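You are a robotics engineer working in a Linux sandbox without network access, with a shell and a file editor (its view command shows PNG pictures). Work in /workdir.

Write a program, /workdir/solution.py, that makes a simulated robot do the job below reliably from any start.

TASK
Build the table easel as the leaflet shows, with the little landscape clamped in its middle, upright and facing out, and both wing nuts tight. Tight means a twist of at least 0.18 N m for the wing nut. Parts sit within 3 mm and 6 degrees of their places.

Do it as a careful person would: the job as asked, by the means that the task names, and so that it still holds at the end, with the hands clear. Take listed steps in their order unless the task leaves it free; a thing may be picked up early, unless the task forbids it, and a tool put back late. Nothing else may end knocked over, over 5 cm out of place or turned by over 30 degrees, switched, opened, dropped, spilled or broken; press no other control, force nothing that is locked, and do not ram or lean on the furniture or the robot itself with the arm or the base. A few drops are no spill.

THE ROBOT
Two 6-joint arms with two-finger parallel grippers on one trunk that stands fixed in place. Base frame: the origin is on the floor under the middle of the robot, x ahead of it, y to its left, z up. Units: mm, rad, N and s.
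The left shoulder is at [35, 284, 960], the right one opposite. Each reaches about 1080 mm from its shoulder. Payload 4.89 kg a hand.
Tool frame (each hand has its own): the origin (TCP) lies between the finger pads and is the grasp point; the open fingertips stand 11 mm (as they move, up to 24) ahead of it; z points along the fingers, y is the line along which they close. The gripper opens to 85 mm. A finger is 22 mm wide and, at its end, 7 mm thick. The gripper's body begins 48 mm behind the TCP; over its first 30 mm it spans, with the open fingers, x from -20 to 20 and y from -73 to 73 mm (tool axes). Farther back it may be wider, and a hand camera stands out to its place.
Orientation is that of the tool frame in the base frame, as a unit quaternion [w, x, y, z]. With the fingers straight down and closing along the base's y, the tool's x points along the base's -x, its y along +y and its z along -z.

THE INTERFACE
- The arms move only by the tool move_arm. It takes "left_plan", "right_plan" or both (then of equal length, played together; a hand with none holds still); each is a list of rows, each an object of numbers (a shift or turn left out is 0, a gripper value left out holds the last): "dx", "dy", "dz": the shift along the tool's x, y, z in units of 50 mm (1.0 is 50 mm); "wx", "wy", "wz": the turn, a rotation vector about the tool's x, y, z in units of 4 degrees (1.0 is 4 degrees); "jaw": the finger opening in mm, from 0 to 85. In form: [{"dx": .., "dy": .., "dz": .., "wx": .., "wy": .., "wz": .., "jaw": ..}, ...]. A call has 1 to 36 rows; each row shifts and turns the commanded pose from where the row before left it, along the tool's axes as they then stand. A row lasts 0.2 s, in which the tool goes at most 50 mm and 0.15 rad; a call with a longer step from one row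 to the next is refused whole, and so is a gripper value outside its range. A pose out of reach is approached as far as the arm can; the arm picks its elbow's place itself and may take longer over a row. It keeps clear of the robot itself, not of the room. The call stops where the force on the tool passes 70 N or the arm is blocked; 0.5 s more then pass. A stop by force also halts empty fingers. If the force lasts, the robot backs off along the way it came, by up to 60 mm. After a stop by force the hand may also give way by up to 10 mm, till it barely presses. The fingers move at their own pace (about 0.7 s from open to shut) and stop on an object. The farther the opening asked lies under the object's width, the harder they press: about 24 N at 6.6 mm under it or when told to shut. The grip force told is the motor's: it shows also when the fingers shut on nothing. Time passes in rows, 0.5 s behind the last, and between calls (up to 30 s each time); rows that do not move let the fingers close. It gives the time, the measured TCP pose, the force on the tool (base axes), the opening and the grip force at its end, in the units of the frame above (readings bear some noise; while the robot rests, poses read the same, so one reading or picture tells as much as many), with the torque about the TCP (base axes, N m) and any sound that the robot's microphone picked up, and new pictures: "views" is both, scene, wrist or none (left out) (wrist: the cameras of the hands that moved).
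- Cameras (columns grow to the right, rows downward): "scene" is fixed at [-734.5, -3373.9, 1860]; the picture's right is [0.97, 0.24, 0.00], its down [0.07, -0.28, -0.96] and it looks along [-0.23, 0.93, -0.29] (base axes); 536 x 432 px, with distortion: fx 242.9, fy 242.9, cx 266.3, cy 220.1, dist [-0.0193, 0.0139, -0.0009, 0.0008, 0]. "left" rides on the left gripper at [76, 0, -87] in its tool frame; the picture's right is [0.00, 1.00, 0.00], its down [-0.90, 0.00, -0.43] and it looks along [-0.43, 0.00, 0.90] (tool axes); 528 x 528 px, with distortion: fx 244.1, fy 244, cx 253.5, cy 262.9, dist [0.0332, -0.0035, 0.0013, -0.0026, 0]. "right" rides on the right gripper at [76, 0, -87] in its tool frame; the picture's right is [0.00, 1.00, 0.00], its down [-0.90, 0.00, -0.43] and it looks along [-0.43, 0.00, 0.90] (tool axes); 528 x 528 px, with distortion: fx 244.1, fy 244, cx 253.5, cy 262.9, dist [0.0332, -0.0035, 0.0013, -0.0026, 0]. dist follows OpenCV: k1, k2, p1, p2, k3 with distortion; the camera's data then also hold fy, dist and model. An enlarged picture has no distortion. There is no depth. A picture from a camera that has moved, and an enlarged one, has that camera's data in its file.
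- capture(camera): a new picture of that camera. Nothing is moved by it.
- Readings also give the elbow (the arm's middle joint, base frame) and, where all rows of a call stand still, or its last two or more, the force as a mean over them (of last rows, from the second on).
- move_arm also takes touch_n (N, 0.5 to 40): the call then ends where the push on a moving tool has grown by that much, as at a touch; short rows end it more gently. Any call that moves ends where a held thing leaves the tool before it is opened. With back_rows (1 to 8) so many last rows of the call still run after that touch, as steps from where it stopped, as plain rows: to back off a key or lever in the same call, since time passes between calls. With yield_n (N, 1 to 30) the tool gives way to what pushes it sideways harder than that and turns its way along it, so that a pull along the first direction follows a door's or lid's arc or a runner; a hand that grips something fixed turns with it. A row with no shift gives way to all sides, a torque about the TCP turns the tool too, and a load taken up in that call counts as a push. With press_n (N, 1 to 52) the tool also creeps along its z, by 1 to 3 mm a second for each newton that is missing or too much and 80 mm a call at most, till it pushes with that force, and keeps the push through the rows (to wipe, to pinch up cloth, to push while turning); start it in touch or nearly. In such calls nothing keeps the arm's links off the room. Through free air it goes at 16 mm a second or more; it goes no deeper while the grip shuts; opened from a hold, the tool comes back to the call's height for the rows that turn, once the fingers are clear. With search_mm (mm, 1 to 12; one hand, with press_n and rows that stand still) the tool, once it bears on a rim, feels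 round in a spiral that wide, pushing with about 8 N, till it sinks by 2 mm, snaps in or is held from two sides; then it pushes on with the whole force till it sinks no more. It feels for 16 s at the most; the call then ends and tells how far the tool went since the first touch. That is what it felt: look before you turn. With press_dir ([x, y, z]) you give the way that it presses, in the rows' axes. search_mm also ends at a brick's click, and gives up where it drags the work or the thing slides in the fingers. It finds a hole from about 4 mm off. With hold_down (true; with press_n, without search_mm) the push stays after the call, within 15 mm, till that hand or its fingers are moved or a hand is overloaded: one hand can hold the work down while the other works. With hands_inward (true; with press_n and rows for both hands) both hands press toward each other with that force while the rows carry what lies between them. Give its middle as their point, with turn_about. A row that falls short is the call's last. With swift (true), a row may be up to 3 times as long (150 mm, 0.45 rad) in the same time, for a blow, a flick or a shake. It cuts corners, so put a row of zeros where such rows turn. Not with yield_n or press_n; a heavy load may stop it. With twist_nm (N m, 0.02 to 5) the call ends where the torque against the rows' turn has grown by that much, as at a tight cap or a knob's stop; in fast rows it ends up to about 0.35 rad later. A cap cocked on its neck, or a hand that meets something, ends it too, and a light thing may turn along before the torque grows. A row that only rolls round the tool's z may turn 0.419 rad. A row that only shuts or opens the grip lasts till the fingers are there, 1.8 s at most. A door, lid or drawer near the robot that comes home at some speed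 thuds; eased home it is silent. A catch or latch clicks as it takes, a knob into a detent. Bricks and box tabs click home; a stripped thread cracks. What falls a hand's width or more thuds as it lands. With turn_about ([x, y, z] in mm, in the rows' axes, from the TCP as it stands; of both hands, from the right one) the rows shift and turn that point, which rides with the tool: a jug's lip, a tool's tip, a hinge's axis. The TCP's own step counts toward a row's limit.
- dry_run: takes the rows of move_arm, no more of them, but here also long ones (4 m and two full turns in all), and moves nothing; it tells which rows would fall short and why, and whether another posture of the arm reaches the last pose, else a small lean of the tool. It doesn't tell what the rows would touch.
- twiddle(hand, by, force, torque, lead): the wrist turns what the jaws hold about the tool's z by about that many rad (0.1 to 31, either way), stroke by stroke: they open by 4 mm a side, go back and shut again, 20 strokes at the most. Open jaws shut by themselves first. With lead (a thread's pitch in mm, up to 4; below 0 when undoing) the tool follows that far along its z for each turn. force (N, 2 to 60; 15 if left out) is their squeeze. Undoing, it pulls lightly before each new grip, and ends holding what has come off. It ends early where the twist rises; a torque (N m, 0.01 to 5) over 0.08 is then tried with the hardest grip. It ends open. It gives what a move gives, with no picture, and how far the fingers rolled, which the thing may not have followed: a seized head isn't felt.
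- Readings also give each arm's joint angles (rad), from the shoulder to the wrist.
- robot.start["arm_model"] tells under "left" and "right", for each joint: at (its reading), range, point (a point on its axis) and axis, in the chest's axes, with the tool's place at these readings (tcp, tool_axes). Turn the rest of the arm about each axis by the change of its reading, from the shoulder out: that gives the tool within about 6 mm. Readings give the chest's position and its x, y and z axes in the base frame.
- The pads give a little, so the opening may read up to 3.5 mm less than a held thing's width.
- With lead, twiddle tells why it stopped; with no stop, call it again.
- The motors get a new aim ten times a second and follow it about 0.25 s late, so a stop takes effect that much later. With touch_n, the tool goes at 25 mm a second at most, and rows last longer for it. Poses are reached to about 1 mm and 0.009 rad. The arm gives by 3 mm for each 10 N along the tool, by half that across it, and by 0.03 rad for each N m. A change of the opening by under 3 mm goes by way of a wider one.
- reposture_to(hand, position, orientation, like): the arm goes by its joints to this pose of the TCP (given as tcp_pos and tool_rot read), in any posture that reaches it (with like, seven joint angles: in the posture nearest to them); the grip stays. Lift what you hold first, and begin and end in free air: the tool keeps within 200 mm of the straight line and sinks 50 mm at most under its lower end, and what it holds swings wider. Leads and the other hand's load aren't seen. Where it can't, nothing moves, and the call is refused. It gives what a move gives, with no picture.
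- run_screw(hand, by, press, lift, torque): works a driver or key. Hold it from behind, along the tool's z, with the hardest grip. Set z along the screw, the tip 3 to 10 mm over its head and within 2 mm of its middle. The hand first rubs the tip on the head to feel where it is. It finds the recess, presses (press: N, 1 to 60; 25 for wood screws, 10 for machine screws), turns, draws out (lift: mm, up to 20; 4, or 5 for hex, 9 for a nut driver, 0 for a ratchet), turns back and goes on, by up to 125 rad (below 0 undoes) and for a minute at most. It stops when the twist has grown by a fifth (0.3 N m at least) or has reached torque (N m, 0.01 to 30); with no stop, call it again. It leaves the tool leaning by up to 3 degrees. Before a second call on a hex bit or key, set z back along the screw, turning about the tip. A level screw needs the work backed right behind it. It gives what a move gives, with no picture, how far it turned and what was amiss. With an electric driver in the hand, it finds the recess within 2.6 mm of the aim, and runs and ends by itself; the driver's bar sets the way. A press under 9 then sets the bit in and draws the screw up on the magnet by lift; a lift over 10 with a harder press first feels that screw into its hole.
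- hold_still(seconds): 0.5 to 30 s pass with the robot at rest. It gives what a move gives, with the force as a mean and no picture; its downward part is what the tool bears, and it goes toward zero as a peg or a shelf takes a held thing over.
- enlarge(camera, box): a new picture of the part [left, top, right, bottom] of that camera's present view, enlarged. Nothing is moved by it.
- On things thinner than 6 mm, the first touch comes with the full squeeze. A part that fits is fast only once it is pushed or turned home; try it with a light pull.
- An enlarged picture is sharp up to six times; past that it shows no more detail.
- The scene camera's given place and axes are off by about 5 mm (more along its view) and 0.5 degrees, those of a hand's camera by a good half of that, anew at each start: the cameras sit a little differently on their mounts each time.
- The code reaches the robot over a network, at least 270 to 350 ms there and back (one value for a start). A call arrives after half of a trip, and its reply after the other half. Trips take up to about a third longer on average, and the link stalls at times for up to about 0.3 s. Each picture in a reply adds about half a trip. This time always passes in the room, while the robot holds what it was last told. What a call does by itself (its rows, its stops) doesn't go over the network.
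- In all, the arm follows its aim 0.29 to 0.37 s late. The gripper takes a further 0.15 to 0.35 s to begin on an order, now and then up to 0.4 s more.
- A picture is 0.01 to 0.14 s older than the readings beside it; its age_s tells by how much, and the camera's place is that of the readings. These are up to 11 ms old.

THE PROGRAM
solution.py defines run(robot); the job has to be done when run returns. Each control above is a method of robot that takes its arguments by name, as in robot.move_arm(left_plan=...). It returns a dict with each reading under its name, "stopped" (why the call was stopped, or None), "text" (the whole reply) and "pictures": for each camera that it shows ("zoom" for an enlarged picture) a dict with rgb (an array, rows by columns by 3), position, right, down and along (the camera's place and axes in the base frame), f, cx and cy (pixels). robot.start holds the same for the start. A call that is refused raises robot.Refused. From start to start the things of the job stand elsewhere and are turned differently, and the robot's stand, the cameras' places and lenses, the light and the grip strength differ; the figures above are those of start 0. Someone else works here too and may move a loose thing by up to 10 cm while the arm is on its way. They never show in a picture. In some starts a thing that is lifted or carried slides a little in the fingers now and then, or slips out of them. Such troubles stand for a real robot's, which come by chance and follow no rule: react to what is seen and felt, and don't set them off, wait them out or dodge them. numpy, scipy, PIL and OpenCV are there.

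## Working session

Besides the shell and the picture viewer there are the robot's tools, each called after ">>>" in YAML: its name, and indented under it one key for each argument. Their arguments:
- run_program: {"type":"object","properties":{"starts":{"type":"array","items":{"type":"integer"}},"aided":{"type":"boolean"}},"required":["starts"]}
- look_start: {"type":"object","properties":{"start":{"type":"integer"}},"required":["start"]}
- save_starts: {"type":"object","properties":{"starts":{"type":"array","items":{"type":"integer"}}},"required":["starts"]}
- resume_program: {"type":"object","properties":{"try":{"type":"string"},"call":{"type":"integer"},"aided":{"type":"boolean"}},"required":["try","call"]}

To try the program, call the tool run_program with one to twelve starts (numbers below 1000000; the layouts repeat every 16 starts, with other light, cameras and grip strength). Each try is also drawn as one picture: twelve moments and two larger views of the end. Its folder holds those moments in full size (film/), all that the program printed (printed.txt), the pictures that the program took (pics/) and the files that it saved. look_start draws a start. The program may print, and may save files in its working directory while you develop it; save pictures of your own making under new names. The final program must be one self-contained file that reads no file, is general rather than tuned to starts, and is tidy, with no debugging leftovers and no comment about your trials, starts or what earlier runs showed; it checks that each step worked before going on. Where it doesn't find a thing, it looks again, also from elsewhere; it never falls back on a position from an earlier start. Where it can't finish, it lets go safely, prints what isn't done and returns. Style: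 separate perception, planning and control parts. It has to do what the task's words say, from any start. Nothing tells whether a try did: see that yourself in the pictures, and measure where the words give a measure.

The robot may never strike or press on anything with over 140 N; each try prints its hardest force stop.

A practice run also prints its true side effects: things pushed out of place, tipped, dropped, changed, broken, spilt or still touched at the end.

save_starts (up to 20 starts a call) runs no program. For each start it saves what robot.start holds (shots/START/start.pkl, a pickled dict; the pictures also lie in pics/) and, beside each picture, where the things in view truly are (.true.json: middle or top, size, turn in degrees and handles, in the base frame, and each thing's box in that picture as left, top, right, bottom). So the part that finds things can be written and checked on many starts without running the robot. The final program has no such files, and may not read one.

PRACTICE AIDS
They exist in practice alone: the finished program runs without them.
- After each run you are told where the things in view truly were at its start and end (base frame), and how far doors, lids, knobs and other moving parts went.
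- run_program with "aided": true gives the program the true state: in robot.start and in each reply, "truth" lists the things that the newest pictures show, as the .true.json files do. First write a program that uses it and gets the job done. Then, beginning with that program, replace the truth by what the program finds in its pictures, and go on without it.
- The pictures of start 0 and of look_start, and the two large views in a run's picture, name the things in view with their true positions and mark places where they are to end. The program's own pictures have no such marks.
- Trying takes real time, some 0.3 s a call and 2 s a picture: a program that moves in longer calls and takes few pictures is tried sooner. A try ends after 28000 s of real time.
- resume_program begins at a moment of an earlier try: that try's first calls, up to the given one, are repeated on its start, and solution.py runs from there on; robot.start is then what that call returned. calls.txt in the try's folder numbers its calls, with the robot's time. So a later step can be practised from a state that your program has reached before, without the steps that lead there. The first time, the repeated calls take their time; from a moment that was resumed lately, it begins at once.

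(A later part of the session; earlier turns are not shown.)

```bash
cd /workdir && cat src/c_vision.py src/d_detect.py
```

```text
# ======================================================================================
# Perception, part 1: pictures, and fitting a shape's edges to them.
# ======================================================================================

def fingertip_reach(opening):
    """How far the fingertips stand ahead of the TCP; they swing forward as they shut."""
    swing = math.asin(opening / 114.3 - 0.087)
    return 11.0 + 53.5 * (math.cos(swing) - math.cos(41 * DEG))


def gripper_shape(opening):
    """What of the gripper can come between its own camera and the work, in the tool frame."""
    shape = Shape()
    tip, pad = fingertip_reach(opening), opening / 2
    shape.solid(box_corners((-20, 20), (-36, 36), (-100, -48)))
    for side in (-1, 1):
        shape.solid(np.vstack([box_corners((-11, 11), (side * pad, side * (pad + 7)), (tip,)),
                               box_corners((-11, 11), (side * pad, side * (pad + 14)), (tip - 8, tip - 38))]))
        shape.solid(np.vstack([box_corners((-19, 19), (side * pad, side * (pad + 30)), (tip - 36,)),
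                               box_corners((-19, 19), (side * 6, side * 72), (-80,))]))
    return shape


class Mount:
    """Where a hand's camera sits: as the robot gives it, and the correction found for it."""

    def __init__(self, tool, picture):
        self.given = inv(tool) @ self.given_pose(picture)
        self.correction = np.eye(4)
        self.lens = picture
        self.table_colour = None

    @staticmethod
    def given_pose(picture):
        return pose_from_axes([picture["right"], picture["down"], picture["along"]], picture["position"])

    @property
    def camera(self):
        return self.given @ self.correction


def project(lens, local):
    """Pixels of points given in the camera's frame."""
    depth = np.maximum(local[..., 2], 1.0)
    x, y = local[..., 0] / depth, local[..., 1] / depth
    if "dist" in lens:
        k1, k2, p1, p2, k3 = lens["dist"]
        r2 = np.minimum(x * x + y * y, 4.0)
        gain = 1 + r2 * (k1 + r2 * (k2 + r2 * k3))
        x, y = (x * gain + 2 * p1 * x * y + p2 * (r2 + 2 * x * x),
                y * gain + p1 * (r2 + 2 * y * y) + 2 * p2 * x * y)
    return np.stack([lens["f"] * x + lens["cx"], lens.get("fy", lens["f"]) * y + lens["cy"]], axis=-1)


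def sample(image, pixels):
    pixels = pixels.astype(np.float32)
    return cv2.remap(image, pixels[..., 0], pixels[..., 1], cv2.INTER_LINEAR, borderMode=cv2.BORDER_REPLICATE)


class View:
    """A hand camera's picture, with its place and its colour gradients."""

    def __init__(self, picture, mount, opening):
        self.lens, self.mount = picture, mount
        self.tool = Mount.given_pose(picture) @ inv(mount.given)
        self.gripper = gripper_shape(opening)
        self.lab = cv2.cvtColor(np.asarray(picture["rgb"], np.float32) / 255, cv2.COLOR_RGB2LAB)
        smooth = cv2.GaussianBlur(self.lab, (0, 0), 0.8)
        self.gx = cv2.Sobel(smooth, cv2.CV_32F, 1, 0, scale=1 / 8)
        self.gy = cv2.Sobel(smooth, cv2.CV_32F, 0, 1, scale=1 / 8)

    @property
    def pose(self):
        return self.tool @ self.mount.camera

    @property
    def eye(self):
        return self.pose[:3, 3]

    def chroma(self):
        logs = np.log(cv2.GaussianBlur(np.float32(self.lens["rgb"]), (0, 0), 0.6) + 8)
        return logs[..., ::2] - logs[..., 1:2]

    def clear(self):
        """A mask of the pixels that the gripper leaves free."""
        mask = np.pad(1 - self.covered([(self.gripper, self.tool)])[1:-1, 1:-1], 1)
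        return cv2.erode(mask, np.ones((7, 7)))

    def covered(self, blockers):
        """A mask of the pixels that show these (shape, pose) pairs."""
        mask = np.zeros(self.lab.shape[:2], np.float32)
        for shape, pose in blockers:
            for solid in shape.solids:
                corners = np.clip(self.pixels(apply(pose, solid.corners)), -2e4, 2e4)
                cv2.fillConvexPoly(mask, cv2.convexHull(np.rint(corners).astype(np.int32)), 1)
        return mask

    def pixels(self, points):
        return project(self.lens, apply(inv(self.pose), points))

    def shows(self, points, blockers=()):
        """Which points lie in the picture, clear of the gripper and of the (shape, pose) blockers."""
        local = apply(inv(self.pose), points)
        pixels = project(self.lens, local)
        height, width = self.lab.shape[:2]
        seen = (local[:, 2] > 20) & (pixels > 4).all(axis=1) & (pixels < (width - 5, height - 5)).all(axis=1)
        for shape, pose, margin in [(self.gripper, self.tool, 1.0)] + [(s, p, -0.3) for s, p in blockers]:
            back = inv(pose)
            seen[seen] = ~shape.hides(apply(back, points[seen]), apply(back, self.eye), margin)
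        return seen


class Edges:
    """A shape's visible edge points in one view, and how edge-like the picture is across each."""

    CONTRAST = 1.5
    BEVEL = 0.3    # mm by which an edge may seem to lie off, however close the view

    def __init__(self, shape, pose, view, blockers=()):
        self.view = view
        points, tangents, weights = shape.outline(apply(inv(pose), view.eye))
        seen = view.shows(apply(pose, points), blockers)
        points, tangents, weights = points[seen], tangents[seen], weights[seen]
        pixels = view.pixels(apply(pose, points))
        along = view.pixels(apply(pose, points + 0.1 * tangents)) - pixels
        self.points, self.pixels = points, pixels
        self.normals = unit(along)[:, ::-1] * (1, -1)
        self.weights = weights * self.distinct(tangents)
        steps = [view.pixels(apply(pose, points + 0.1 * axis)) - pixels for axis in np.eye(3)]
        self.pull = np.stack([(step * self.normals).sum(axis=1) / 0.1 for step in steps], axis=1)
        self.slopes = np.c_[self.pull, np.cross(points, self.pull)]
        scale = np.median(np.linalg.norm(self.pull, axis=1)) if len(points) else 0.0
        self.slack = max(1.0, self.BEVEL * scale)
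        self.trust = 1 / (1 + 4 * (self.BEVEL * scale) ** 2)

    def distinct(self, tangents):
        """Less weight for edges that nearly fall together in the picture, as they blur each other."""
        weights = np.ones(len(self.points))
        if len(weights) > 1:
            a, b = cKDTree(self.pixels).query_pairs(9, output_type="ndarray").T
            across = np.abs(((self.pixels[a] - self.pixels[b]) * self.normals[a]).sum(axis=1))
            apart = np.linalg.norm(np.cross(self.points[a] - self.points[b], tangents[a]), axis=1)
            close = (np.abs((self.normals[a] * self.normals[b]).sum(axis=1)) > 0.95) & (across < 3) & (apart > 1.2)
            weights[a[close]] = weights[b[close]] = 0.3
        return weights

    def strength(self, reach):
        """Gradient across the edge, less that along it, from -reach to reach pixels off each point."""
        offsets = np.arange(-reach, reach + 1)
        spots = self.pixels[:, None] + offsets[:, None] * self.normals[:, None]
        tangent = (self.normals[:, ::-1] * (1, -1))[:, None]
        gx, gy = (sum(sample(g, spots + k * tangent) for k in (-1.5, 0, 1.5)) / 3
                  for g in (self.view.gx, self.view.gy))
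        nx, ny = self.normals[:, 0, None, None], self.normals[:, 1, None, None]
        across = np.linalg.norm(gx * nx + gy * ny, axis=2)
        return np.maximum(across - np.linalg.norm(gy * nx - gx * ny, axis=2), 0)

    def peaks(self, reach):
        """Offsets (pixels) and scores (0 to 1) of the sharp edges across each point."""
        strength = self.strength(reach + 3)
        far_before, before, middle, after, far_after = (
            strength[:, 3 + k:strength.shape[1] - 3 + k] for k in (-3, -1, 0, 1, 3))
        height = np.maximum(middle - 0.8 * np.minimum(far_before, far_after), 0)
        scores = np.where((middle >= before) & (middle > after), height / (height + self.CONTRAST), 0)
        fine = 0.5 * (before - after) / np.minimum(before + after - 2 * middle, -1e-6)
        return np.arange(-reach, reach + 1) + np.clip(fine, -0.5, 0.5), scores

    def match(self, spread):
        """For each point the offset of the likeliest edge within about the spread, and its score."""
        spread *= self.slack
        offsets, scores = self.peaks(math.ceil(2 * spread))
        best = (scores * np.exp(-0.5 * (offsets / spread) ** 2)).argmax(axis=1)
        rows = np.arange(len(best))
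        return offsets[rows, best], scores[rows, best]

    def hits(self):
        """For each point, from 0 to 1, how surely it lies on an edge."""
        offsets, scores = self.match(1.5)
        return np.clip(scores / 0.3, 0, 1) * (np.abs(offsets) < 1.8 * self.slack)


def visible_edges(shape, pose, views, blockers):
    edges = [Edges(shape, pose, view, blockers) for view in views]
    return [e for e in edges if len(e.points)]


def search_pose(shape, pose, views, freedom, blockers):
    """Coarse step: of many poses drawn from the freedom, the one with most edges under the outline."""
    random = np.random.default_rng(0)
    tables = []
    for edges in visible_edges(shape, pose, views, blockers):
        slopes = edges.slopes @ freedom
        spread = np.linalg.norm(slopes, axis=1)
        reach = int(np.clip(3 * np.percentile(spread, 80), 4, 120))
        tables.append((slopes, edges.peaks(reach)[1], edges.weights, reach, np.median(spread)))
    best = np.zeros((1, freedom.shape[1]))
    for scatter in (1.2, 0.4, 0.15):
        draws = np.repeat(best, 2400 // len(best), axis=0)
        draws = np.vstack([best, draws + scatter * random.normal(size=draws.shape)])
        total = np.zeros(len(draws))
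        for slopes, scores, weights, reach, spread in tables:
            width = max(1.0, 0.15 * scatter * spread)
            bump = -0.3 * (np.arange(-math.ceil(2 * width), math.ceil(2 * width) + 1) / width) ** 2
            wide = np.maximum(ndimage.grey_dilation(scores, structure=0.5 * bump[None]), 0)
            columns = np.clip(np.rint(draws @ slopes.T).astype(int) + reach, 0, 2 * reach)
            total += wide[np.arange(len(wide)), columns] @ weights
        total *= 1 - 0.006 * (draws ** 2).sum(axis=1)
        best = draws[np.argsort(-total)[:24]]
    return best[0]


def robust_weights(offsets, scores, edges, spread):
    return edges.trust * edges.weights * scores ** 2 / (1 + (2 * offsets / spread / edges.slack) ** 2) ** 2


def fit_pose(shape, guess, views, freedom, blockers=(), search=True):
    """The pose near the guess at which the shape's edges lie on those of the pictures.

    The columns of freedom are the twists (in the shape's frame) by which the guess may be off.
    """
    amount = search_pose(shape, guess, views, freedom, blockers) if search else np.zeros(freedom.shape[1])
    for spread in (4.0, 3.0, 2.0, 1.5, 1.2):
        matrix, vector = np.eye(len(amount)), -amount
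        for edges in visible_edges(shape, guess @ twist_pose(freedom @ amount), views, blockers):
            offsets, scores = edges.match(spread)
            slopes = edges.slopes @ freedom
            weighted = slopes.T * robust_weights(offsets, scores, edges, spread)
            matrix, vector = matrix + weighted @ slopes, vector + weighted @ offsets
        amount = amount + np.linalg.solve(matrix, vector)
    return guess @ twist_pose(freedom @ amount)


def agreement(shape, pose, views, blockers=(), credit=0.0):
    """The share of the outline that lies on an edge, in the direction where it is least.

    Credit counts as so many points found, for a thing that is trusted to be there while it is hidden.
    """
    total, found = (2 + credit) * np.eye(2), credit * np.eye(2)
    for edges in visible_edges(shape, pose, views, blockers):
        total = total + (edges.normals.T * edges.weights) @ edges.normals
        found = found + (edges.normals.T * edges.weights * edges.hits()) @ edges.normals
    return np.linalg.eigvals(np.linalg.solve(total, found)).real.min()


def evidence(shape, pose, views, blockers=()):
    """The edge points that the views bear out, less those that they do not: this tells rival poses apart."""
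    return sum(edges.weights @ (edges.hits() - 0.6) for edges in visible_edges(shape, pose, views, blockers))


def freedom_in(frame, shifts, turns):
    """Freedom for fit_pose: shifts (mm) and turns (degrees) along the axes of a frame on the shape."""
    axes, origin = frame[:3, :3].T, frame[:3, 3]
    columns = [np.r_[axis, 0, 0, 0] * size for axis, size in zip(axes, shifts) if size]
    columns += [np.r_[np.cross(origin, axis), axis] * size * DEG for axis, size in zip(axes, turns) if size]
    return np.array(columns).T


# ======================================================================================
# Perception, part 2: finding things on the table, and calibrating a camera on them.
# ======================================================================================

def ramp(value, low, high):
    return np.clip((value - low) / (high - low), 0, 1)


def hues(view):
    """How much redder and how much bluer than the table each pixel is, as logarithms."""
    return cv2.split(view.chroma - view.mount.table_colour)


def brassy(view):
    red, blue = hues(view)
    return ramp(blue + 1.5 * np.maximum(red - 0.05, 0), -0.15, -0.5) * ramp(red, -0.3, -0.2)


def papery(view):
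    red, blue = hues(view)
    return ramp(blue - red, 0.18, 0.32) * ramp(red, -0.45, -0.35) * ramp(view.lab[..., 0], 25, 40)


def painted(view):
    """The blues and greens of the landscape, which neither wood nor bare canvas has."""
    return ramp(hues(view)[0], -0.3, -0.42)


def vivid(view):
    """Colours far from the line on which those of paper and of all woods lie."""
    red, blue = hues(view)
    along = np.clip(0.6 * red - 0.8 * blue, -0.35, 0.25)
    return ramp(np.hypot(red - 0.6 * along, blue + 0.8 * along), 0.15, 0.3)


class Ground:
    """A square grid over the table, onto which pictures are laid at a chosen height."""

    def __init__(self, centre, radius, cell=2.5):
        self.cell = cell
        steps = np.arange(-radius, radius, cell)
        self.xy = np.stack(np.meshgrid(steps, steps), axis=-1) + centre[:2]

    def level(self, z):
        return np.dstack([self.xy, np.full(self.xy.shape[:2], z)])

    def laid(self, view, z, image):
        """An image of the view as it falls on the level z, and how well each cell is seen."""
        local = apply(inv(view.pose), self.level(z))
        pixels = project(view.lens, local)
        steepness = np.maximum(view.eye[2] - z, 0) / np.linalg.norm(local, axis=2)
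        return sample(image, pixels), sample(view.clear, pixels) * (local[..., 2] > 20) * steepness ** 3

    def fused(self, views, z, images, blockers=()):
        """The mean of the views' images on a level, leaving out what the blockers hide."""
        total, weights = 0.0, 0.03
        for view, image in zip(views, images):
            values, weight = self.laid(view, z, image)
            weight = weight * (1 - self.laid(view, z, view.covered(blockers))[0])
            total, weights = total + weight * values, weights + weight
        return np.float32(total / weights)

    def edge_field(self, views, z):
        """How edge-like the views find each cell on a level: a complex number at twice the edge's angle."""
        total, weights = 0.0, 0.1
        for view in views:
            lab, weight = self.laid(view, z, view.lab)
            slope = cv2.Sobel(lab, cv2.CV_32F, 1, 0, scale=1 / 8) + 1j * cv2.Sobel(lab, cv2.CV_32F, 0, 1, scale=1 / 8)
            field = -(slope ** 2).sum(axis=2)
            total, weights = total + weight * field / (np.abs(field) + 9.0), weights + weight
        return ndimage.gaussian_filter(np.complex64(total / weights), 0.6)

    def mean_under(self, image, offsets, yaw):
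        """For each cell, the image's mean over these offsets (mm) from it, turned by the yaw."""
        cells = np.rint(apply(turn("z", yaw), offsets)[:, :2] / self.cell).astype(int)
        pad, size = np.abs(cells).max(), len(image)
        padded, total = np.pad(image, pad), np.zeros_like(image)
        for column, row in cells + pad:
            total += padded[row:row + size, column:column + size]
        return total / len(cells)

    def best_places(self, score_at, yaws, z, count):
        """The poses at the highest local maxima of a score over cells and yaws."""
        best, best_yaw = np.zeros(self.xy.shape[:2], np.float32), np.zeros(self.xy.shape[:2])
        for yaw in yaws:
            score = score_at(yaw)
            best_yaw[score > best] = yaw
            best = np.maximum(best, score)
        tops = np.argwhere((best >= ndimage.maximum_filter(best, round(60 / self.cell))) & (best > 0))
        tops = [tuple(top) for top in tops[np.argsort(-best[tuple(tops.T)])[:count]]]
        return [shift(*self.xy[top], z) @ turn("z", best_yaw[top]) for top in tops]


def table_height(views, centre):
    """The level on which two views agree best."""
    ground = Ground(centre, 350, 3.0)
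    levels = np.arange(450.0, min(view.eye[2] for view in views) - 200, 4.0)
    scores = []
    for z in levels:
        (a, seen_a), (b, seen_b) = (ground.laid(view, z, view.lab) for view in views)
        a, b = (np.tanh((lab - cv2.GaussianBlur(lab, (0, 0), 2.0)) / 1.5) for lab in (a, b))
        both = cv2.erode(np.float32(np.minimum(seen_a, seen_b) > 0.2), np.ones((9, 9)))[..., None]
        scores.append((a * b * both).sum() / math.sqrt((a * a * both).sum() * (b * b * both).sum() + 1e5))
    return levels[np.argmax(scores)]


def outline_places(shape, rest, yaws, views, ground, table, count):
    """Places on the table where the top edges of a shape, resting so, lie on edges of the views."""
    points, tangents = apply(rest, shape.points), shape.tangents @ rest[:3, :3].T
    top = points[:, 2].max()
    sides = []
    for axis in (0, 1):
        edge = points[(points[:, 2] > top - 3.0) & (np.abs(tangents[:, axis]) > 0.9)]
        edge = edge[np.unique(np.rint(edge[:, :2] / np.roll((7.0, 2.0), axis)), axis=0, return_index=True)[1]]
        sides += [(1 - 2 * axis, edge[side * edge[:, 1 - axis] > 0]) for side in (-1, 1)]
    field = ground.edge_field(views, table + top)

    def score_at(yaw):
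        along = np.float32((field * np.complex64(np.exp(-2j * yaw * DEG))).real)
        return math.prod(ground.mean_under(np.maximum(sign * along, 0), edge, yaw) + 0.02 for sign, edge in sides)

    return ground.best_places(score_at, yaws, table, count)


def patch_places(image, inside, outsides, yaws, ground, table, count):
    """Places on the table where an image is high on the inside points and low on each group outside."""
    def score_at(yaw):
        around = [ground.mean_under(image, points, yaw) for points in outsides]
        return ground.mean_under(image, inside, yaw) - np.max(around, axis=0) - 0.05

    return ground.best_places(score_at, yaws, table, count)


def nut_places(views, ground, table, count, blockers):
    image = ground.fused(views, table + 9, map(brassy, views), blockers)
    inside = np.vstack([circle((0, 0, 0), 5, 8), box_corners((-15, -12, -9, 9, 12, 15), (0,), (0,))])
    outsides = [box_corners((-4, 0, 4), (-10.5, 10.5), (0,)), circle((0, 0, 0), 28, 12)]
    return patch_places(image, inside, outsides, range(0, 180, 15), ground, table, count)


def leaflet_places(views, ground, table, count, blockers):
    """Places where paper begins along a line that has the robot before it."""
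    image = ground.fused(views, table, map(papery, views), blockers)
    along = np.linspace(-200, 200, 21)
    front = box_corners(along, (-106,), (0,))
    outsides = [np.vstack([front[::2], box_corners((-240, -222, 222, 240), (-90, -80), (0,))]), front]
    inside = box_corners(along, (-88, -62), (0,))
    x, y = ground.xy.mean(axis=(0, 1))
    return patch_places(image, inside, outsides, math.atan2(y, x) / DEG + np.arange(-180, 0, 3), ground, table, count)


def table_colour(views, centre, table):
    """The commonest chroma on the table around a point."""
    laid = [Ground(centre, 200, 5.0).laid(view, table, view.chroma) for view in views]
    return np.median(np.vstack([chroma[weight > 0.05] for chroma, weight in laid]), axis=0)


def vivid_patches(views, ground, table, blockers):
    """Points of the table that large things of vivid colours stand on or hide: other people's things."""
    coloured = np.uint8(ground.fused(views, table + 20, map(vivid, views), blockers) > 0.4)
    labels, count = ndimage.label(cv2.dilate(coloured, np.ones((round(28 / ground.cell),) * 2)))
    mask = np.zeros_like(coloured)
    for label in range(1, count + 1):
        cells = np.argwhere((labels == label) & (coloured > 0))[:, ::-1]
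        if len(cells) * ground.cell ** 2 > 2500:
            cv2.fillConvexPoly(mask, cv2.convexHull(np.int32(cells)), 1)
    return ground.xy[mask > 0]


def colour_share(test, pose, points, views, blockers):
    """How much of a colour the views show at these points of a thing, or None if they hardly show them."""
    total = weights = 0.0
    for view in views:
        spots = apply(pose, points)
        pixels = view.pixels(spots[view.shows(spots, blockers)])
        if len(pixels) > 2:
            breadth = np.linalg.svd(pixels - pixels.mean(axis=0), compute_uv=False).min()
            total, weights = total + breadth * sample(test(view), pixels[None]).mean(), weights + breadth
    return total / weights if weights > 0.02 * np.linalg.norm(np.ptp(points, axis=0)) else None


def calibrate(mount, shape, pose, views, freedom, blockers=()):
    """Correct a camera's mount so that all its views show the shape at one pose. Returns that pose."""
    spread = np.r_[np.full(3, 4.0), np.full(3, 0.3 * DEG)]
    loose = freedom_in(np.eye(4), (5, 5, 5), (0.4, 0.4, 0.8))
    seen_at = [fit_pose(shape, pose, [view], loose, blockers) for view in views]
    size = 6 + freedom.shape[1]
    for reach in (2.0, 3.0, 2.5, 2.0, 1.5):
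        matrix, vector = np.eye(size), np.r_[-pose_twist(mount.correction) / spread, np.zeros(size - 6)]
        for view, own in zip(views, seen_at):
            for edges in visible_edges(shape, own, [view], blockers):
                offsets, scores = edges.match(reach)
                found = edges.pixels + offsets[:, None] * edges.normals
                misses = ((found - view.pixels(apply(pose, edges.points))) * edges.normals).sum(axis=1)
                local = inv(view.pose) @ pose
                pull = edges.pull @ local[:3, :3].T
                slopes = np.c_[-np.c_[pull, np.cross(apply(local, edges.points), pull)] * spread,
                               edges.slopes @ freedom]
                weighted = slopes.T * robust_weights(offsets, scores, edges, reach) * 0.12
                matrix, vector = matrix + weighted @ slopes, vector + weighted @ misses
        step = np.linalg.solve(matrix, vector)
        mount.correction = mount.correction @ twist_pose(step[:6] * spread)
        pose = pose @ twist_pose(freedom @ step[6:])
        seen_at = [pose] * len(views)
    return pose
```

```bash
cd /workdir && cat src/d_scene.py
```

```text
# ======================================================================================
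# Perception, part 3: what is known of the things on the table.
# ======================================================================================

class Thing:
    """A part or other thing; its pose is None while it is lost or in a hand."""

    def __init__(self, kind):
        self.kind, self.shape = kind, SHAPES[kind]
        self.pose = None
        self.seat = None
        self.rest = RESTS[kind][0]

    @property
    def corners(self):
        return apply(self.pose, self.shape.corners)

    @property
    def middle(self):
        return (self.corners.min(axis=0) + self.corners.max(axis=0)) / 2


def upright_frame(shape, pose):
    """In the shape's frame: a frame under its middle with the axes of the robot's base."""
    corners = apply(pose, shape.corners)
    return inv(pose) @ shift(*corners.mean(axis=0)[:2], corners[:, 2].min())


def sliding(shape, pose, distance, angle, height=0.0):
    """The freedom of a thing that may have slid and turned on the table."""
    return freedom_in(upright_frame(shape, pose), (distance, distance, height), (0, 0, angle))


def best_views(shape, pose, views, blockers, count=4):
    """The views that show most of a shape, largest."""
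    def worth(view):
        edges = Edges(shape, pose, view, blockers)
        return np.linalg.norm(edges.pull, axis=1).sum()
    return sorted(views, key=worth, reverse=True)[:count] if len(views) > count else views


class Scene:
    """The table, the things on it, and the room that they leave."""

    CLUTTER_HEIGHT = 115.0
    LIKE, SURE = 0.62, 0.8    # likenesses that tell a thing, and that it lies flat
    FALLEN = np.array((10, 4, 5))
    MARKS = {"upright": (brassy, 0.25, box_corners((-1, 1), (-1, 1), (250, 256, 262))),
             "nut": (brassy, 0.25, np.vstack([circle((0, 0, 10.8), 5.5, 6), box_corners((-13, 13), (0,), (12, 15))])),
             "canvas": (painted, 0.25, box_corners((-60, -20, 20, 60), (-8.2,), (40, 70, 100))),
             "leaflet": (papery, 0.7, np.array([(x, 0.362 * z - 97, z) for x in range(-190, 200, 38)
                                                for z in (15, 90, 165, 240)]))}

    def __init__(self, headroom, elbowroom):
        self.headroom = headroom    # the height under which all counts as taken until the table is surveyed
        self.elbowroom = elbowroom  # and how far an arm may reach until the leaflet has shown where the wall is
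        self.table = None
        self.clutter = self.patch = self.wall = None
        self.shunned = []           # points of the table where a part would not lie flat or could not be gripped
        self.holder_empty = False
        kinds = "base canvas holder leaflet ledge clamp rail upright upright nut nut".split()
        self.things = [Thing(kind) for kind in kinds]
        self.base, self.canvas, self.holder, self.leaflet = self.things[:4]

    def of_kind(self, kind):
        return [thing for thing in self.things if thing.kind == kind]

    def placed(self, but=()):
        return [thing for thing in self.things if thing.pose is not None and thing not in but]

    def easel(self):
        return [self.base] + [thing for thing in self.things if thing.seat is not None]

    def move_easel(self, pose):
        """Note a new pose of the base; the mounted parts go along."""
        motion = pose @ inv(self.base.pose)
        for part in self.easel():
            part.pose = motion @ part.pose

    def face_from_leaflet(self):
        """The base is the same both ways round: call the side away from the leaflet its front."""
        if self.base.pose[:3, 1] @ self.leaflet.pose[:3, 1] < 0:
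            self.base.pose = self.base.pose @ turn("z", 180)

    def open_seats(self, kind):
        taken = [thing.seat[:3, 3] for thing in self.of_kind(kind) if thing.seat is not None]
        return [seat for seat in SEATS[kind] if not any(np.allclose(seat[:3, 3], spot) for spot in taken)]

    def seat_pose(self, kind, seat, spot):
        """Where a seat is, going by the parts that bear it, and of the two studs by that nearer to the spot."""
        if kind == "upright":
            return self.base.pose @ seat
        if kind == "canvas":
            ledge = self.of_kind("ledge")[0]
            pose = ledge.pose @ inv(ledge.seat) @ seat
            return pose @ shift(x=-(inv(self.base.pose) @ pose)[0, 3])
        if kind == "nut":
            holes = apply(self.of_kind("rail")[0].pose, box_corners((-POST_X, POST_X), (0,), (RAIL_TOP,)))
            pose = self.base.pose @ seat
            pose[:2, 3] = min(holes, key=lambda hole: np.linalg.norm(hole - pose[:3, 3]))[:2]
            return pose
        posts = sorted(self.of_kind("upright"), key=lambda post: post.seat[0, 3])
        tips = [apply(post.pose, (0, 0, STUD_TIP)) for post in posts]
        across = self.of_kind("clamp")[0].pose[:3, 0] if kind == "rail" else tips[1] - tips[0]
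        frame = shift(*np.mean(tips, axis=0)) @ turn("z", math.atan2(across[1], across[0]) / DEG) @ shift(z=-STUD_Z)
        if kind == "rail":
            near = np.argmin([np.linalg.norm(tip - spot) for tip in tips])
            frame[:3, 3] += tips[near] - apply(frame, (posts[near].seat[0, 3], 0, STUD_Z))
        return frame @ seat

    def blockers(self, *but):
        return [(thing.shape, thing.pose) for thing in self.placed(but)]

    def gaps(self, spheres, ignore=()):
        """Each sphere's clearance."""
        points = spheres[..., :3].reshape(-1, 3)
        gaps = points[:, 2] - (self.table if self.clutter is not None else self.headroom)
        if "table" in ignore:
            gaps += 1000
        for thing in self.placed(ignore):
            local = apply(inv(thing.pose), points)
            near = (np.maximum(thing.shape.low - local, local - thing.shape.high) < 90).all(axis=1)
            for solid in thing.shape.solids if near.any() else ():
                gaps[near] = np.minimum(gaps[near], solid.clearance(local[near]))
        if self.wall is not None:
            gaps = np.minimum(gaps, self.wall_gaps(points))
        if self.clutter is not None:
            above = points[:, 2] - self.table - self.CLUTTER_HEIGHT
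            low = above < 90
            beside = self.clutter.query(points[low, :2], distance_upper_bound=90)[0]
            gaps[low] = np.minimum(gaps[low], np.hypot(np.maximum(above[low], 0), beside) - 2)
        return gaps.reshape(spheres.shape[:-1]) - spheres[..., 3]

    def wall_gaps(self, points):
        """Clearance from the wall, and from the shelves and cupboards that may line it on either side of the work."""
        x, y, z = apply(inv(self.wall), points).T
        shelves, cupboards = -150 - y, np.maximum(-370 - y, z - 350)
        return np.minimum(110 - y, np.maximum(630 - np.abs(x), np.minimum(shelves, cupboards)))

    def mark_ground(self):
        """Note the patch of the table that the things have shown to be there, and the wall behind the leaflet.

        The long things lie roughly square to that wall.
        """
        long_things = [inv(self.leaflet.pose) @ thing.pose for thing in self.placed(self.of_kind("nut") + [self.holder])]
        square = np.angle(np.exp(4j * DEG * np.array([heading(pose) for pose in long_things])).sum(), deg=True) / 4
        self.wall = self.leaflet.pose @ turn("z", square)
        corners = np.vstack([thing.corners for thing in self.placed([self.leaflet])])[:, :2]
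        self.patch = ConvexHull(corners).equations

    def overhang(self, points):
        """How far each point lies outside the patch."""
        return (points[..., :2] @ self.patch[:, :2].T + self.patch[:, 2]).max(axis=-1)

    def supports(self, thing, poses):
        """At which of these poses the middle half of a thing lies over the patch."""
        core = (thing.shape.corners + thing.shape.corners.mean(axis=0)) / 2
        return self.overhang(np.einsum("nij,kj->nki", poses[:, :3, :3], core) + poses[:, None, :3, 3]).max(axis=1) < 0

    def spots(self, thing):
        """Points of the patch with some room around them for a thing."""
        points = Ground(self.base.middle, 500, 22.0).level(self.table).reshape(-1, 3)
        points = points[self.overhang(points) < -10]
        for spot in self.shunned:
            points = points[np.linalg.norm(points - spot, axis=1) > 70]
        return points[self.gaps(np.c_[points + 10 * UP, 0 * points[:, 0]], [thing, "table"]) > 20]

    def map_clutter(self, views):
        ground = Ground(self.base.middle, 640, 4.0)
        patches = vivid_patches(views, ground, self.table, self.blockers())
        self.clutter = cKDTree(np.vstack([patches, ground.xy[0, 0] - 1e4]))

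    def is_taken(self, thing, pose):
        """Whether the thing, at this pose, would lie in another."""
        points = apply(pose, thing.shape.points[::5] * 0.8 + thing.shape.corners.mean(axis=0) * 0.2)
        inside = np.zeros(len(points), bool)
        for other in self.placed([thing, self.holder]):
            for solid in other.shape.solids:
                inside |= solid.clearance(apply(inv(other.pose), points)) < 2.0
        return inside.mean() > (0.4 if thing.kind == "nut" else 0.12)

    def likeness(self, thing, pose, views):
        """How well the views bear out the thing at a pose, from 0 to 1: by its edges, and its colour if it tells."""
        blockers = self.blockers(thing)
        score = agreement(thing.shape, pose, best_views(thing.shape, pose, views, blockers), blockers)
        if thing is self.leaflet:
            score = min(1.0, 1.6 * score)
        if thing.kind in self.MARKS:
            test, full, points = self.MARKS[thing.kind]
            opaque = [(thing.shape, pose)] if thing in (self.canvas, self.leaflet) else []
            share = colour_share(test, pose, points, views, blockers + opaque)
            score *= 0.8 if share is None else 0.5 + 0.5 * ramp(share, 0.4 * full, full)
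        return score

    def places(self, thing, rest, views, centre, radius):
        blockers = self.blockers(thing)
        if thing is self.leaflet:
            return leaflet_places(views, Ground(centre, radius + 100, 4.0), self.table, 4, blockers)
        if thing.kind == "nut":
            places = nut_places(views, Ground(centre, radius), self.table, 7, blockers)
            yaws = (0,) if lean(rest) < 45 else (-30, 0, 30, 150, 180, 210)
            return [place @ turn("z", yaw) for place in places for yaw in yaws]
        yaws = np.arange(0, 360 if thing.kind in ONE_SIDED else 180, 2.5)
        places = outline_places(thing.shape, rest, yaws, views, Ground(centre, radius), self.table, 7)
        return places + [place @ turn("z", 180) for place in places if thing.kind in ONE_SIDED]

    def fit_resting(self, thing, guess, views):
        """The pose near a guess at which the views show a thing that rests on the table."""
        distance, angle = {"nut": (3, 8), "leaflet": (10, 1.5)}.get(thing.kind, (3, 1.5))
        blockers = self.blockers(thing)
        return fit_pose(thing.shape, guess, best_views(thing.shape, guess, views, blockers),
                        sliding(thing.shape, guess, distance, angle), blockers)

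    def rests(self, thing):
        """How a thing may rest unless it has toppled."""
        return [shift(z=HOLDER_FLOOR)] if thing is self.canvas and not self.holder_empty else RESTS[thing.kind]

    def candidates(self, thing, views, centre, radius, rests=None):
        """Poses on the table at which the views may show a thing, as (likeness, pose), best first."""
        guesses = [place @ rest for rest in rests or self.rests(thing)
                   for place in self.places(thing, rest, views, centre, radius)]
        poses = [self.fit_resting(thing, guess, views) for guess in guesses if not self.is_taken(thing, guess)]
        return sorted(((self.likeness(thing, pose, views), pose) for pose in poses), key=first, reverse=True)

    def fit_fallen(self, thing, guess, views):
        """The pose near a rough guess at which the views show a long thing that may lean on another."""
        blockers = self.blockers(thing)
        views = best_views(thing.shape, guess, views, blockers)
        for loose in (1.0, 0.5):
            freedom = freedom_in(shift(*thing.shape.corners.mean(axis=0)), loose * self.FALLEN, loose * np.array((4, 4, 3)))
            guess = fit_pose(thing.shape, guess, views, freedom, blockers)
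        return guess

    def suspects(self, thing, views, centre, radius):
        """The best pose at each place where the views may show a fallen thing, as (likeness, pose), best first."""
        shape, blockers = thing.shape, self.blockers(thing)
        found = self.candidates(thing, views, centre, radius, self.rests(thing) + TOPPLED[thing.kind])
        if found and found[0][0] < self.SURE and thing.kind != "nut":
            poses = [self.fit_fallen(thing, pose, views) for _, pose in found[:6]]
            found += [(self.likeness(thing, pose, views) - 0.05, pose) for pose in poses]
        found = sorted((pair for pair in found if not self.is_taken(thing, pair[1])), key=first, reverse=True)
        best = []
        while found:
            middles = np.array([apply(pose, shape.corners.mean(axis=0)) for _, pose in found])
            here = np.linalg.norm(middles - middles[0], axis=1) < 30
            rivals = [pair for pair in itertools.compress(found, here) if pair[0] > found[0][0] - 0.15]
            views_here = best_views(shape, found[0][1], views, blockers)
            best.append(max(rivals, key=lambda pair: evidence(shape, pair[1], views_here, blockers)))
            found = list(itertools.compress(found, ~here))
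        return best

    def find(self, things, views, centre, radius):
        """Look for the lost ones of these things. Returns those that are still lost."""
        for kind in dict.fromkeys(thing.kind for thing in things if thing.pose is None):
            lost = [thing for thing in things if thing.kind == kind and thing.pose is None]
            for likeness, pose in self.candidates(lost[0], views, centre, radius):
                if lost and likeness > self.LIKE and not self.is_taken(lost[0], pose):
                    self.put(lost.pop(0), pose)
        return [thing for thing in things if thing.pose is None]

    def put(self, thing, pose):
        """Note where a loose thing lies. The canvas's holder is under it until it is first taken out."""
        thing.pose = pose
        thing.rest = nearest_rest(thing.kind, pose)
        if thing is self.canvas and not self.holder_empty:
            self.holder.pose = raised(pose, -HOLDER_FLOOR)
```

```bash
cd /workdir && cat src/e_planning.py
```

```text
# ======================================================================================
# Planning, part 1: the arms' kinematics, clearances and routes.
# ======================================================================================

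POINTING_DOWN = np.diag([1.0, -1.0, -1.0, 1.0])


def chain(a, b, count, radius):
    """Spheres (x, y, z, radius) from a to b, for one pair of points or a batch of them."""
    a, b = np.asarray(a, float), np.asarray(b, float)
    centres = np.stack([a + (b - a) * k for k in np.linspace(0, 1, count)], axis=-2)
    return np.concatenate([centres, np.full(centres.shape[:-1] + (1,), float(radius))], axis=-1)


@functools.lru_cache(maxsize=64)
def hand_spheres(opening):
    """The gripper and its camera as spheres in the tool frame."""
    tip, pad = fingertip_reach(opening), opening / 2
    spheres = [chain((0, 0, -120), (0, 0, -180), 4, 41), chain((0, -20, -67), (0, 20, -67), 3, 21),
               chain((0, -20, -90), (0, 20, -90), 3, 26), chain((-46, 0, -95), (-46, 0, -110), 2, 17),
               chain((82, 0, -100), (82, 0, -100), 1, 22), chain((45, 0, -117), (62, 0, -109), 2, 11)]
    for side in (-1, 1):
        spheres.append(chain((-7.5, side * (pad + 3.5), tip - 3.7), (7.5, side * (pad + 3.5), tip - 3.7), 4, 3.7))
        for x in (-1, 1):
            spheres += [chain((5 * x, side * (pad + 7), tip - 15), (5 * x, side * (pad + 7), tip - 35), 3, 7),
                        chain((6 * x, side * (pad + 23), tip - 47), (6 * x, side * 58, tip - 98), 5, 10),
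                        chain((11 * x, side * (pad + 9), tip - 45), (11 * x, side * 15, -75), 3, 9)]
    return np.vstack(spheres)


@functools.lru_cache(maxsize=None)
def shape_spheres(shape):
    """Points all over a part, as spheres of no size."""
    points = np.vstack([shape.corners, shape.points])
    _, picked = np.unique(np.rint(points / 14), axis=0, return_index=True)
    return np.c_[points[picked], np.zeros(len(picked))]


def carried(poses, spheres):
    """Spheres given in a moving frame, at each of its poses."""
    centres = np.einsum("nij,kj->nki", poses[:, :3, :3], spheres[:, :3]) + poses[:, None, :3, 3]
    return np.concatenate([centres, np.broadcast_to(spheres[:, 3:], centres.shape[:2] + (1,))], axis=2)


def sphere_gaps(a, b):
    """For each step, the least gap between two sets of spheres."""
    p, q = a[..., :3], b[..., :3].swapaxes(1, 2)
    squares = (p * p).sum(axis=2, keepdims=True) + (q * q).sum(axis=1, keepdims=True) - 2 * p @ q
    return ((np.sqrt(np.abs(squares)) - b[:, None, :, 3]).min(axis=2) - a[..., 3]).min(axis=1)


class Kinematics:
    """One six-joint arm, in the posture with its elbow up and its wrist outward."""

    def __init__(self, model, chest):
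        points, axes = np.array(model["point"]) + chest, np.array(model["axis"])
        across = axes[1]
        self.foot, self.side = points[0], np.sign(axes[0][2])
        self.upper = np.linalg.norm(np.cross(points[3] - points[1], across))
        self.fore = np.linalg.norm(np.cross(points[4] - points[3], across))
        self.offset = abs((points[5] - points[0]) @ across)
        self.link = abs((points[6] - points[5]) @ axes[5])
        self.hand = abs((np.array(model["tcp"]) + chest - points[5]) @ axes[6])
        self.limits = np.delete(np.array(model["range"]), 2, axis=0) + (0.04, -0.04)
        self.limits[2] = 0.22, 2.76
        self.limits[4] = 0.45, 2.48

    def forward(self, joints):
        """Tool poses and the spheres of the links, for a batch of joint angles."""
        q = np.atleast_2d(joints).T[:, :, None]
        out = np.hstack([np.cos(q[0]), np.sin(self.side * q[0]), 0 * q[0]])
        inward = self.side * np.cross(UP, out)
        elbow = self.foot + self.upper * (np.sin(q[1]) * out + np.cos(q[1]) * UP)
        start = elbow + self.fore * (np.sin(q[1] + q[2]) * out + np.cos(q[1] + q[2]) * UP)
        pitch = q[1] + q[2] - q[3]
        link = np.cos(pitch) * out - np.sin(pitch) * UP
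        z = -(np.cos(pitch) * UP + np.sin(pitch) * out) * np.sin(q[4]) + inward * np.cos(q[4])
        x = -link * np.cos(q[5]) - np.cross(z, link) * np.sin(self.side * q[5])
        second = start + self.offset * inward
        third = second + self.link * link
        poses = np.tile(np.eye(4), (len(z), 1, 1))
        poses[:, :3] = np.stack([x, np.cross(z, x), z, third + self.hand * z], axis=2)
        foot = self.foot + 0 * out
        trunk = np.hstack([chain(foot - 130 * UP, foot, 3, 68),
                           chain(foot + 138 * inward, elbow + 138 * inward, 7, 60),
                           chain(elbow, elbow + 70 * inward, 2, 62)])
        wrist = np.hstack([chain(start - 15 * inward, second, 4, 46), chain(second - 20 * link, third, 4, 46),
                           chain(third - 20 * z, third + 35 * z, 2, 45)])
        return poses, trunk, chain(elbow, start, 9, 46), wrist

    def tool(self, joints):
        return self.forward(joints)[0][0]

    def spheres(self, joints):
        """The whole arm, roughly, with its hand and camera."""
        poses, *links = self.forward(joints)
        hand = np.vstack([chain((0, 0, -20), (0, 0, -140), 3, 70), (82, 0, -100, 25)])
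        return np.vstack([link[0] for link in links] + [carried(poses, hand)[0]])

    def solve(self, pose):
        """The joint angles for a tool pose, or None where it is out of reach."""
        x, z = pose[:3, 0], pose[:3, 2]
        third = pose[:3, 3] - self.hand * z - self.foot
        radius = math.hypot(third[0], third[1])
        if radius < self.offset + 25:
            return None
        bearing = math.atan2(third[1], third[0]) - self.side * math.asin(self.offset / radius)
        out = np.array([math.cos(bearing), math.sin(bearing), 0.0])
        swing = math.acos(np.clip(self.side * (out[0] * z[1] - out[1] * z[0]), -1, 1))
        pitch = math.atan2(-z @ out, -z[2])
        link = math.cos(pitch) * out - math.sin(pitch) * UP
        ahead, high = (third - self.link * link) @ out, (third - self.link * link)[2]
        bend = (ahead ** 2 + high ** 2 - self.upper ** 2 - self.fore ** 2) / (2 * self.upper * self.fore)
        if abs(bend) > 1:
            return None
        elbow = math.acos(bend)
        shoulder = math.atan2(ahead, high) - math.atan2(self.fore * math.sin(elbow), self.upper + self.fore * bend)
        roll = self.side * math.atan2(pose[:3, 1] @ link, -x @ link)
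        joints = np.array([self.side * bearing, shoulder, elbow, shoulder + elbow - pitch, swing, roll])
        return joints if ((joints >= self.limits[:, 0]) & (joints <= self.limits[:, 1])).all() else None

    def trace(self, poses):
        """Joint angles for a row of close tool poses, as far as the arm can follow them."""
        joints = []
        for pose in poses:
            solved = self.solve(pose)
            if solved is None or joints and np.abs(solved - joints[-1]).max() > 0.5:
                break
            joints.append(solved)
        return np.array(joints)


def between(a, b, step, angle):
    """Poses from a to b, both included, at most a step (mm) and an angle (degrees) apart."""
    twist = pose_twist(inv(a) @ b)
    count = max(1, math.ceil(np.linalg.norm(twist[:3]) / step), math.ceil(np.linalg.norm(twist[3:]) / DEG / angle))
    return [a @ twist_pose(twist * k / count) for k in range(count + 1)]


def through(poses, step, angle):
    """Poses along straight moves through these poses."""
    return poses[:1] + [pose for a, b in zip(poses, poses[1:]) for pose in between(a, b, step, angle)[1:]]


class Planner:
    """Clearances and routes for one arm, among the things of the scene and the other arm."""

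    STAND = Solid(box_corners((-140, 160), (-530, 530), (745, 797)))
    MAST = chain((-40, 0, 820), (-40, 0, 1560), 12, 60)
    MARGIN = 22.0
    FOLDED = (-0.2, 1.6, 1.4, math.pi / 2)
    PARKED = np.array([-0.5, -0.3, 1.1, 0.8, math.pi / 2, 0.0])
    SWEEP = np.array([1, 1, 0.6, 0.5, 0.4, 0.2])    # about how far the hand goes with each joint, in m

    def __init__(self, hand, other, scene):
        self.hand, self.other, self.scene = hand, other, scene
        self.arm = hand.arm
        self.bumps = np.zeros((0, 6))    # joint angles at which the arm has met something unknown

    def clearance(self, joints, opening, load=None, ignore=(), other_aside=False):
        """The least gap at each set of joint angles. The load is a (shape, pose in the hand) pair."""
        poses, trunk, forearm, wrist = self.arm.forward(joints)
        hand = carried(poses, hand_spheres(opening))
        if load is not None:
            hand = np.hstack([hand, carried(poses @ load[1], shape_spheres(load[0]))])
        moving = np.hstack([hand, wrist, forearm])
        whole = np.hstack([moving, trunk[:, 3:]])
        other = self.other.arm.spheres(self.PARKED if other_aside else self.other.joints)
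        reach = (np.linalg.norm(moving[..., :2] - self.arm.foot[:2], axis=2) + moving[..., 3]).max(axis=1)
        from_bumps = np.abs(np.atleast_2d(joints)[:, None] - self.bumps) @ self.SWEEP * 1000
        return np.min([self.scene.gaps(moving, ignore).min(axis=1),
                       from_bumps.min(axis=1, initial=math.inf) - 150,
                       (self.scene.elbowroom if self.scene.wall is None else math.inf) - reach,
                       (self.STAND.clearance(moving[..., :3]) - moving[..., 3]).min(axis=1) - 8,
                       (self.STAND.clearance(forearm[..., :3]) - forearm[..., 3]).min(axis=1) - 36,
                       sphere_gaps(whole, self.MAST[None]),
                       sphere_gaps(whole, other[None]) - 35,
                       sphere_gaps(hand, np.hstack([trunk, forearm[:, :-1]])) - 30,
                       sphere_gaps(wrist, trunk) - 20], axis=0)

    def lowest(self, joints, opening):
        """The height of the lowest point of the hand and wrist."""
        poses, _, _, wrist = self.arm.forward(joints)
        spheres = np.hstack([carried(poses, hand_spheres(opening)), wrist])
        return (spheres[..., 2] - spheres[..., 3]).min()

    def exits(self, pose, room):
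        """Ways out from a tool pose that close in on nothing, as (length, joint angles), shortest first.

        They lead back along the fingers or not, then up, and inward too where the reach demands it.
        """
        inward = unit((self.arm.foot - pose[:3, 3]) * (1, 1, 0))
        exits = {}
        for back, share in itertools.product((0, 72), (0.0, 0.3, 0.8)):
            corner = pose @ shift(z=-back)
            path = [pose @ shift(z=-step) for step in range(0, back, 12)]
            path += [shift(*(height * (UP + share * inward))) @ corner for height in range(0, 372, 12)]
            joints = self.arm.trace(path)
            if len(joints):
                gaps = room(joints)
                clear = np.logical_and.accumulate(gaps >= min(gaps[0] - 2.0, self.MARGIN)).sum()
                for steps in (0, 4, 9, 15, 22, 30):
                    if back // 12 + steps < clear:
                        exits.setdefault(back + 12 * steps, joints[:back // 12 + steps + 1])
        return sorted(exits.items(), key=first)

    def route(self, goal, opening, load=None):
        """Joint angles along a clear way from where the arm is to a tool pose, or None."""
        room = functools.partial(self.clearance, opening=opening, load=load)
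        starts = self.exits(self.hand.aim, room) or [(0, self.hand.joints[None])]
        ends = self.exits(goal, room)
        for (_, out), (_, back) in sorted(itertools.product(starts, ends), key=lambda pair: pair[0][0] + pair[1][0]):
            way = self.extended(out, back[-1], room)
            if way is not None:
                return np.vstack([way, back[-2::-1]])
        return self.detour([way for _, way in starts], [way for _, way in ends], room) if ends else None

    def extended(self, way, joints, room):
        """A way, led on to these joint angles, or None if that is not passable."""
        link = np.linspace(way[-1], joints, 2 + int(np.abs((joints - way[-1]) * self.SWEEP).max() / 0.02))
        return np.vstack([way[:-1], link]) if self.passable(link, room) else None

    def detour(self, starts, ends, room):
        """A route by way of scattered postures, the nearest first: ways grow from both ends till two meet."""
        random = np.random.default_rng(0)
        a, b = starts[0][0], ends[0][0]
        folded = np.r_[(a[0] + b[0]) / 2, self.FOLDED, (a[5] + b[5]) / 2]
        stops = random.dirichlet((0.6, 0.6, 0.6), 700) @ np.array([a, b, folded]) + random.normal(0, 0.25, (700, 6))
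        stops = np.clip(stops, *self.arm.limits.T)
        level = self.arm.forward(np.vstack([a, b, stops]))[0][:, 2, 2]
        stops = stops[level[2:] < level[:2].max() + 0.2]
        stops = stops[room(stops) > self.MARGIN + 10]
        for stop in sorted(stops, key=lambda stop: self.apart(a, stop) + self.apart(stop, b))[::2]:
            grown = []
            for ways in starts, ends:
                nearest = sorted(ways, key=lambda way: self.apart(way[-1], stop))[:2]
                way = next((way for way in (self.extended(way, stop, room) for way in nearest) if way is not None), None)
                if way is not None:
                    ways.append(way)
                    grown.append(way)
            if len(grown) == 2:
                return self.shortened(np.vstack([grown[0], grown[1][-2::-1]]), room)
        return None

    def shortened(self, way, room):
        """A way with its needless bends cut off."""
        for share in (0.1, 0.25, 0.4, 0.55):
            start = int(share * len(way))
            for end in range(int(0.9 * len(way)), start + 4, -max(3, len(way) // 8)):
                cut = self.extended(way[:start + 1], way[end], room)
                if cut is not None:
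                    way = np.vstack([cut, way[end + 1:]])
                    break
        return way

    def passable(self, joints, room):
        """Whether a way keeps the margin. Near its ends it may have less, but must not close in."""
        points = self.arm.forward(joints)[0][:, :3, 3]
        needed = np.full(len(joints), self.MARGIN)
        for point, gap in zip(points[[0, -1]], room(joints[[0, -1]])):
            needed = np.minimum(needed, gap - 2.0 + 0.15 * np.maximum(np.linalg.norm(points - point, axis=1) - 40, 0))
        return all((room(joints[k::4]) >= needed[k::4]).all() for k in (0, 2, 1, 3) if k < len(joints))

    def view_pose(self, target, bearing, slant, distance):
        """A tool pose whose camera sees the target from this bearing, slanted from the vertical."""
        frame = turn("z", bearing) @ POINTING_DOWN @ turn("y", -max(0.0, slant - 20))
        way = apply(turn("z", bearing) @ turn("y", slant), UP)
        return shift(*(target + distance * way - apply(frame, self.hand.mount.camera[:3, 3]))) @ frame

    def view_poses(self, target, distances, slants, bearings=range(0, 360, 30)):
        """The clear ones of these view poses, as (tool pose, joint angles)."""
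        poses = [self.view_pose(target, *spot) for spot in itertools.product(bearings, slants, distances)]
        solved = [(pose, q) for pose, q in ((pose, self.arm.solve(pose)) for pose in poses) if q is not None]
        if not solved:
            return []
        gaps = self.clearance([q for _, q in solved], 85.0, other_aside=True)
        return [pair for pair, gap in zip(solved, gaps) if gap > self.MARGIN]

    def apart(self, a, b):
        """A measure of how far the arm has to move between two sets of joint angles."""
        return float(np.abs(a - b) @ self.SWEEP)

    def travel(self, joints):
        return self.apart(self.hand.joints, joints)
```

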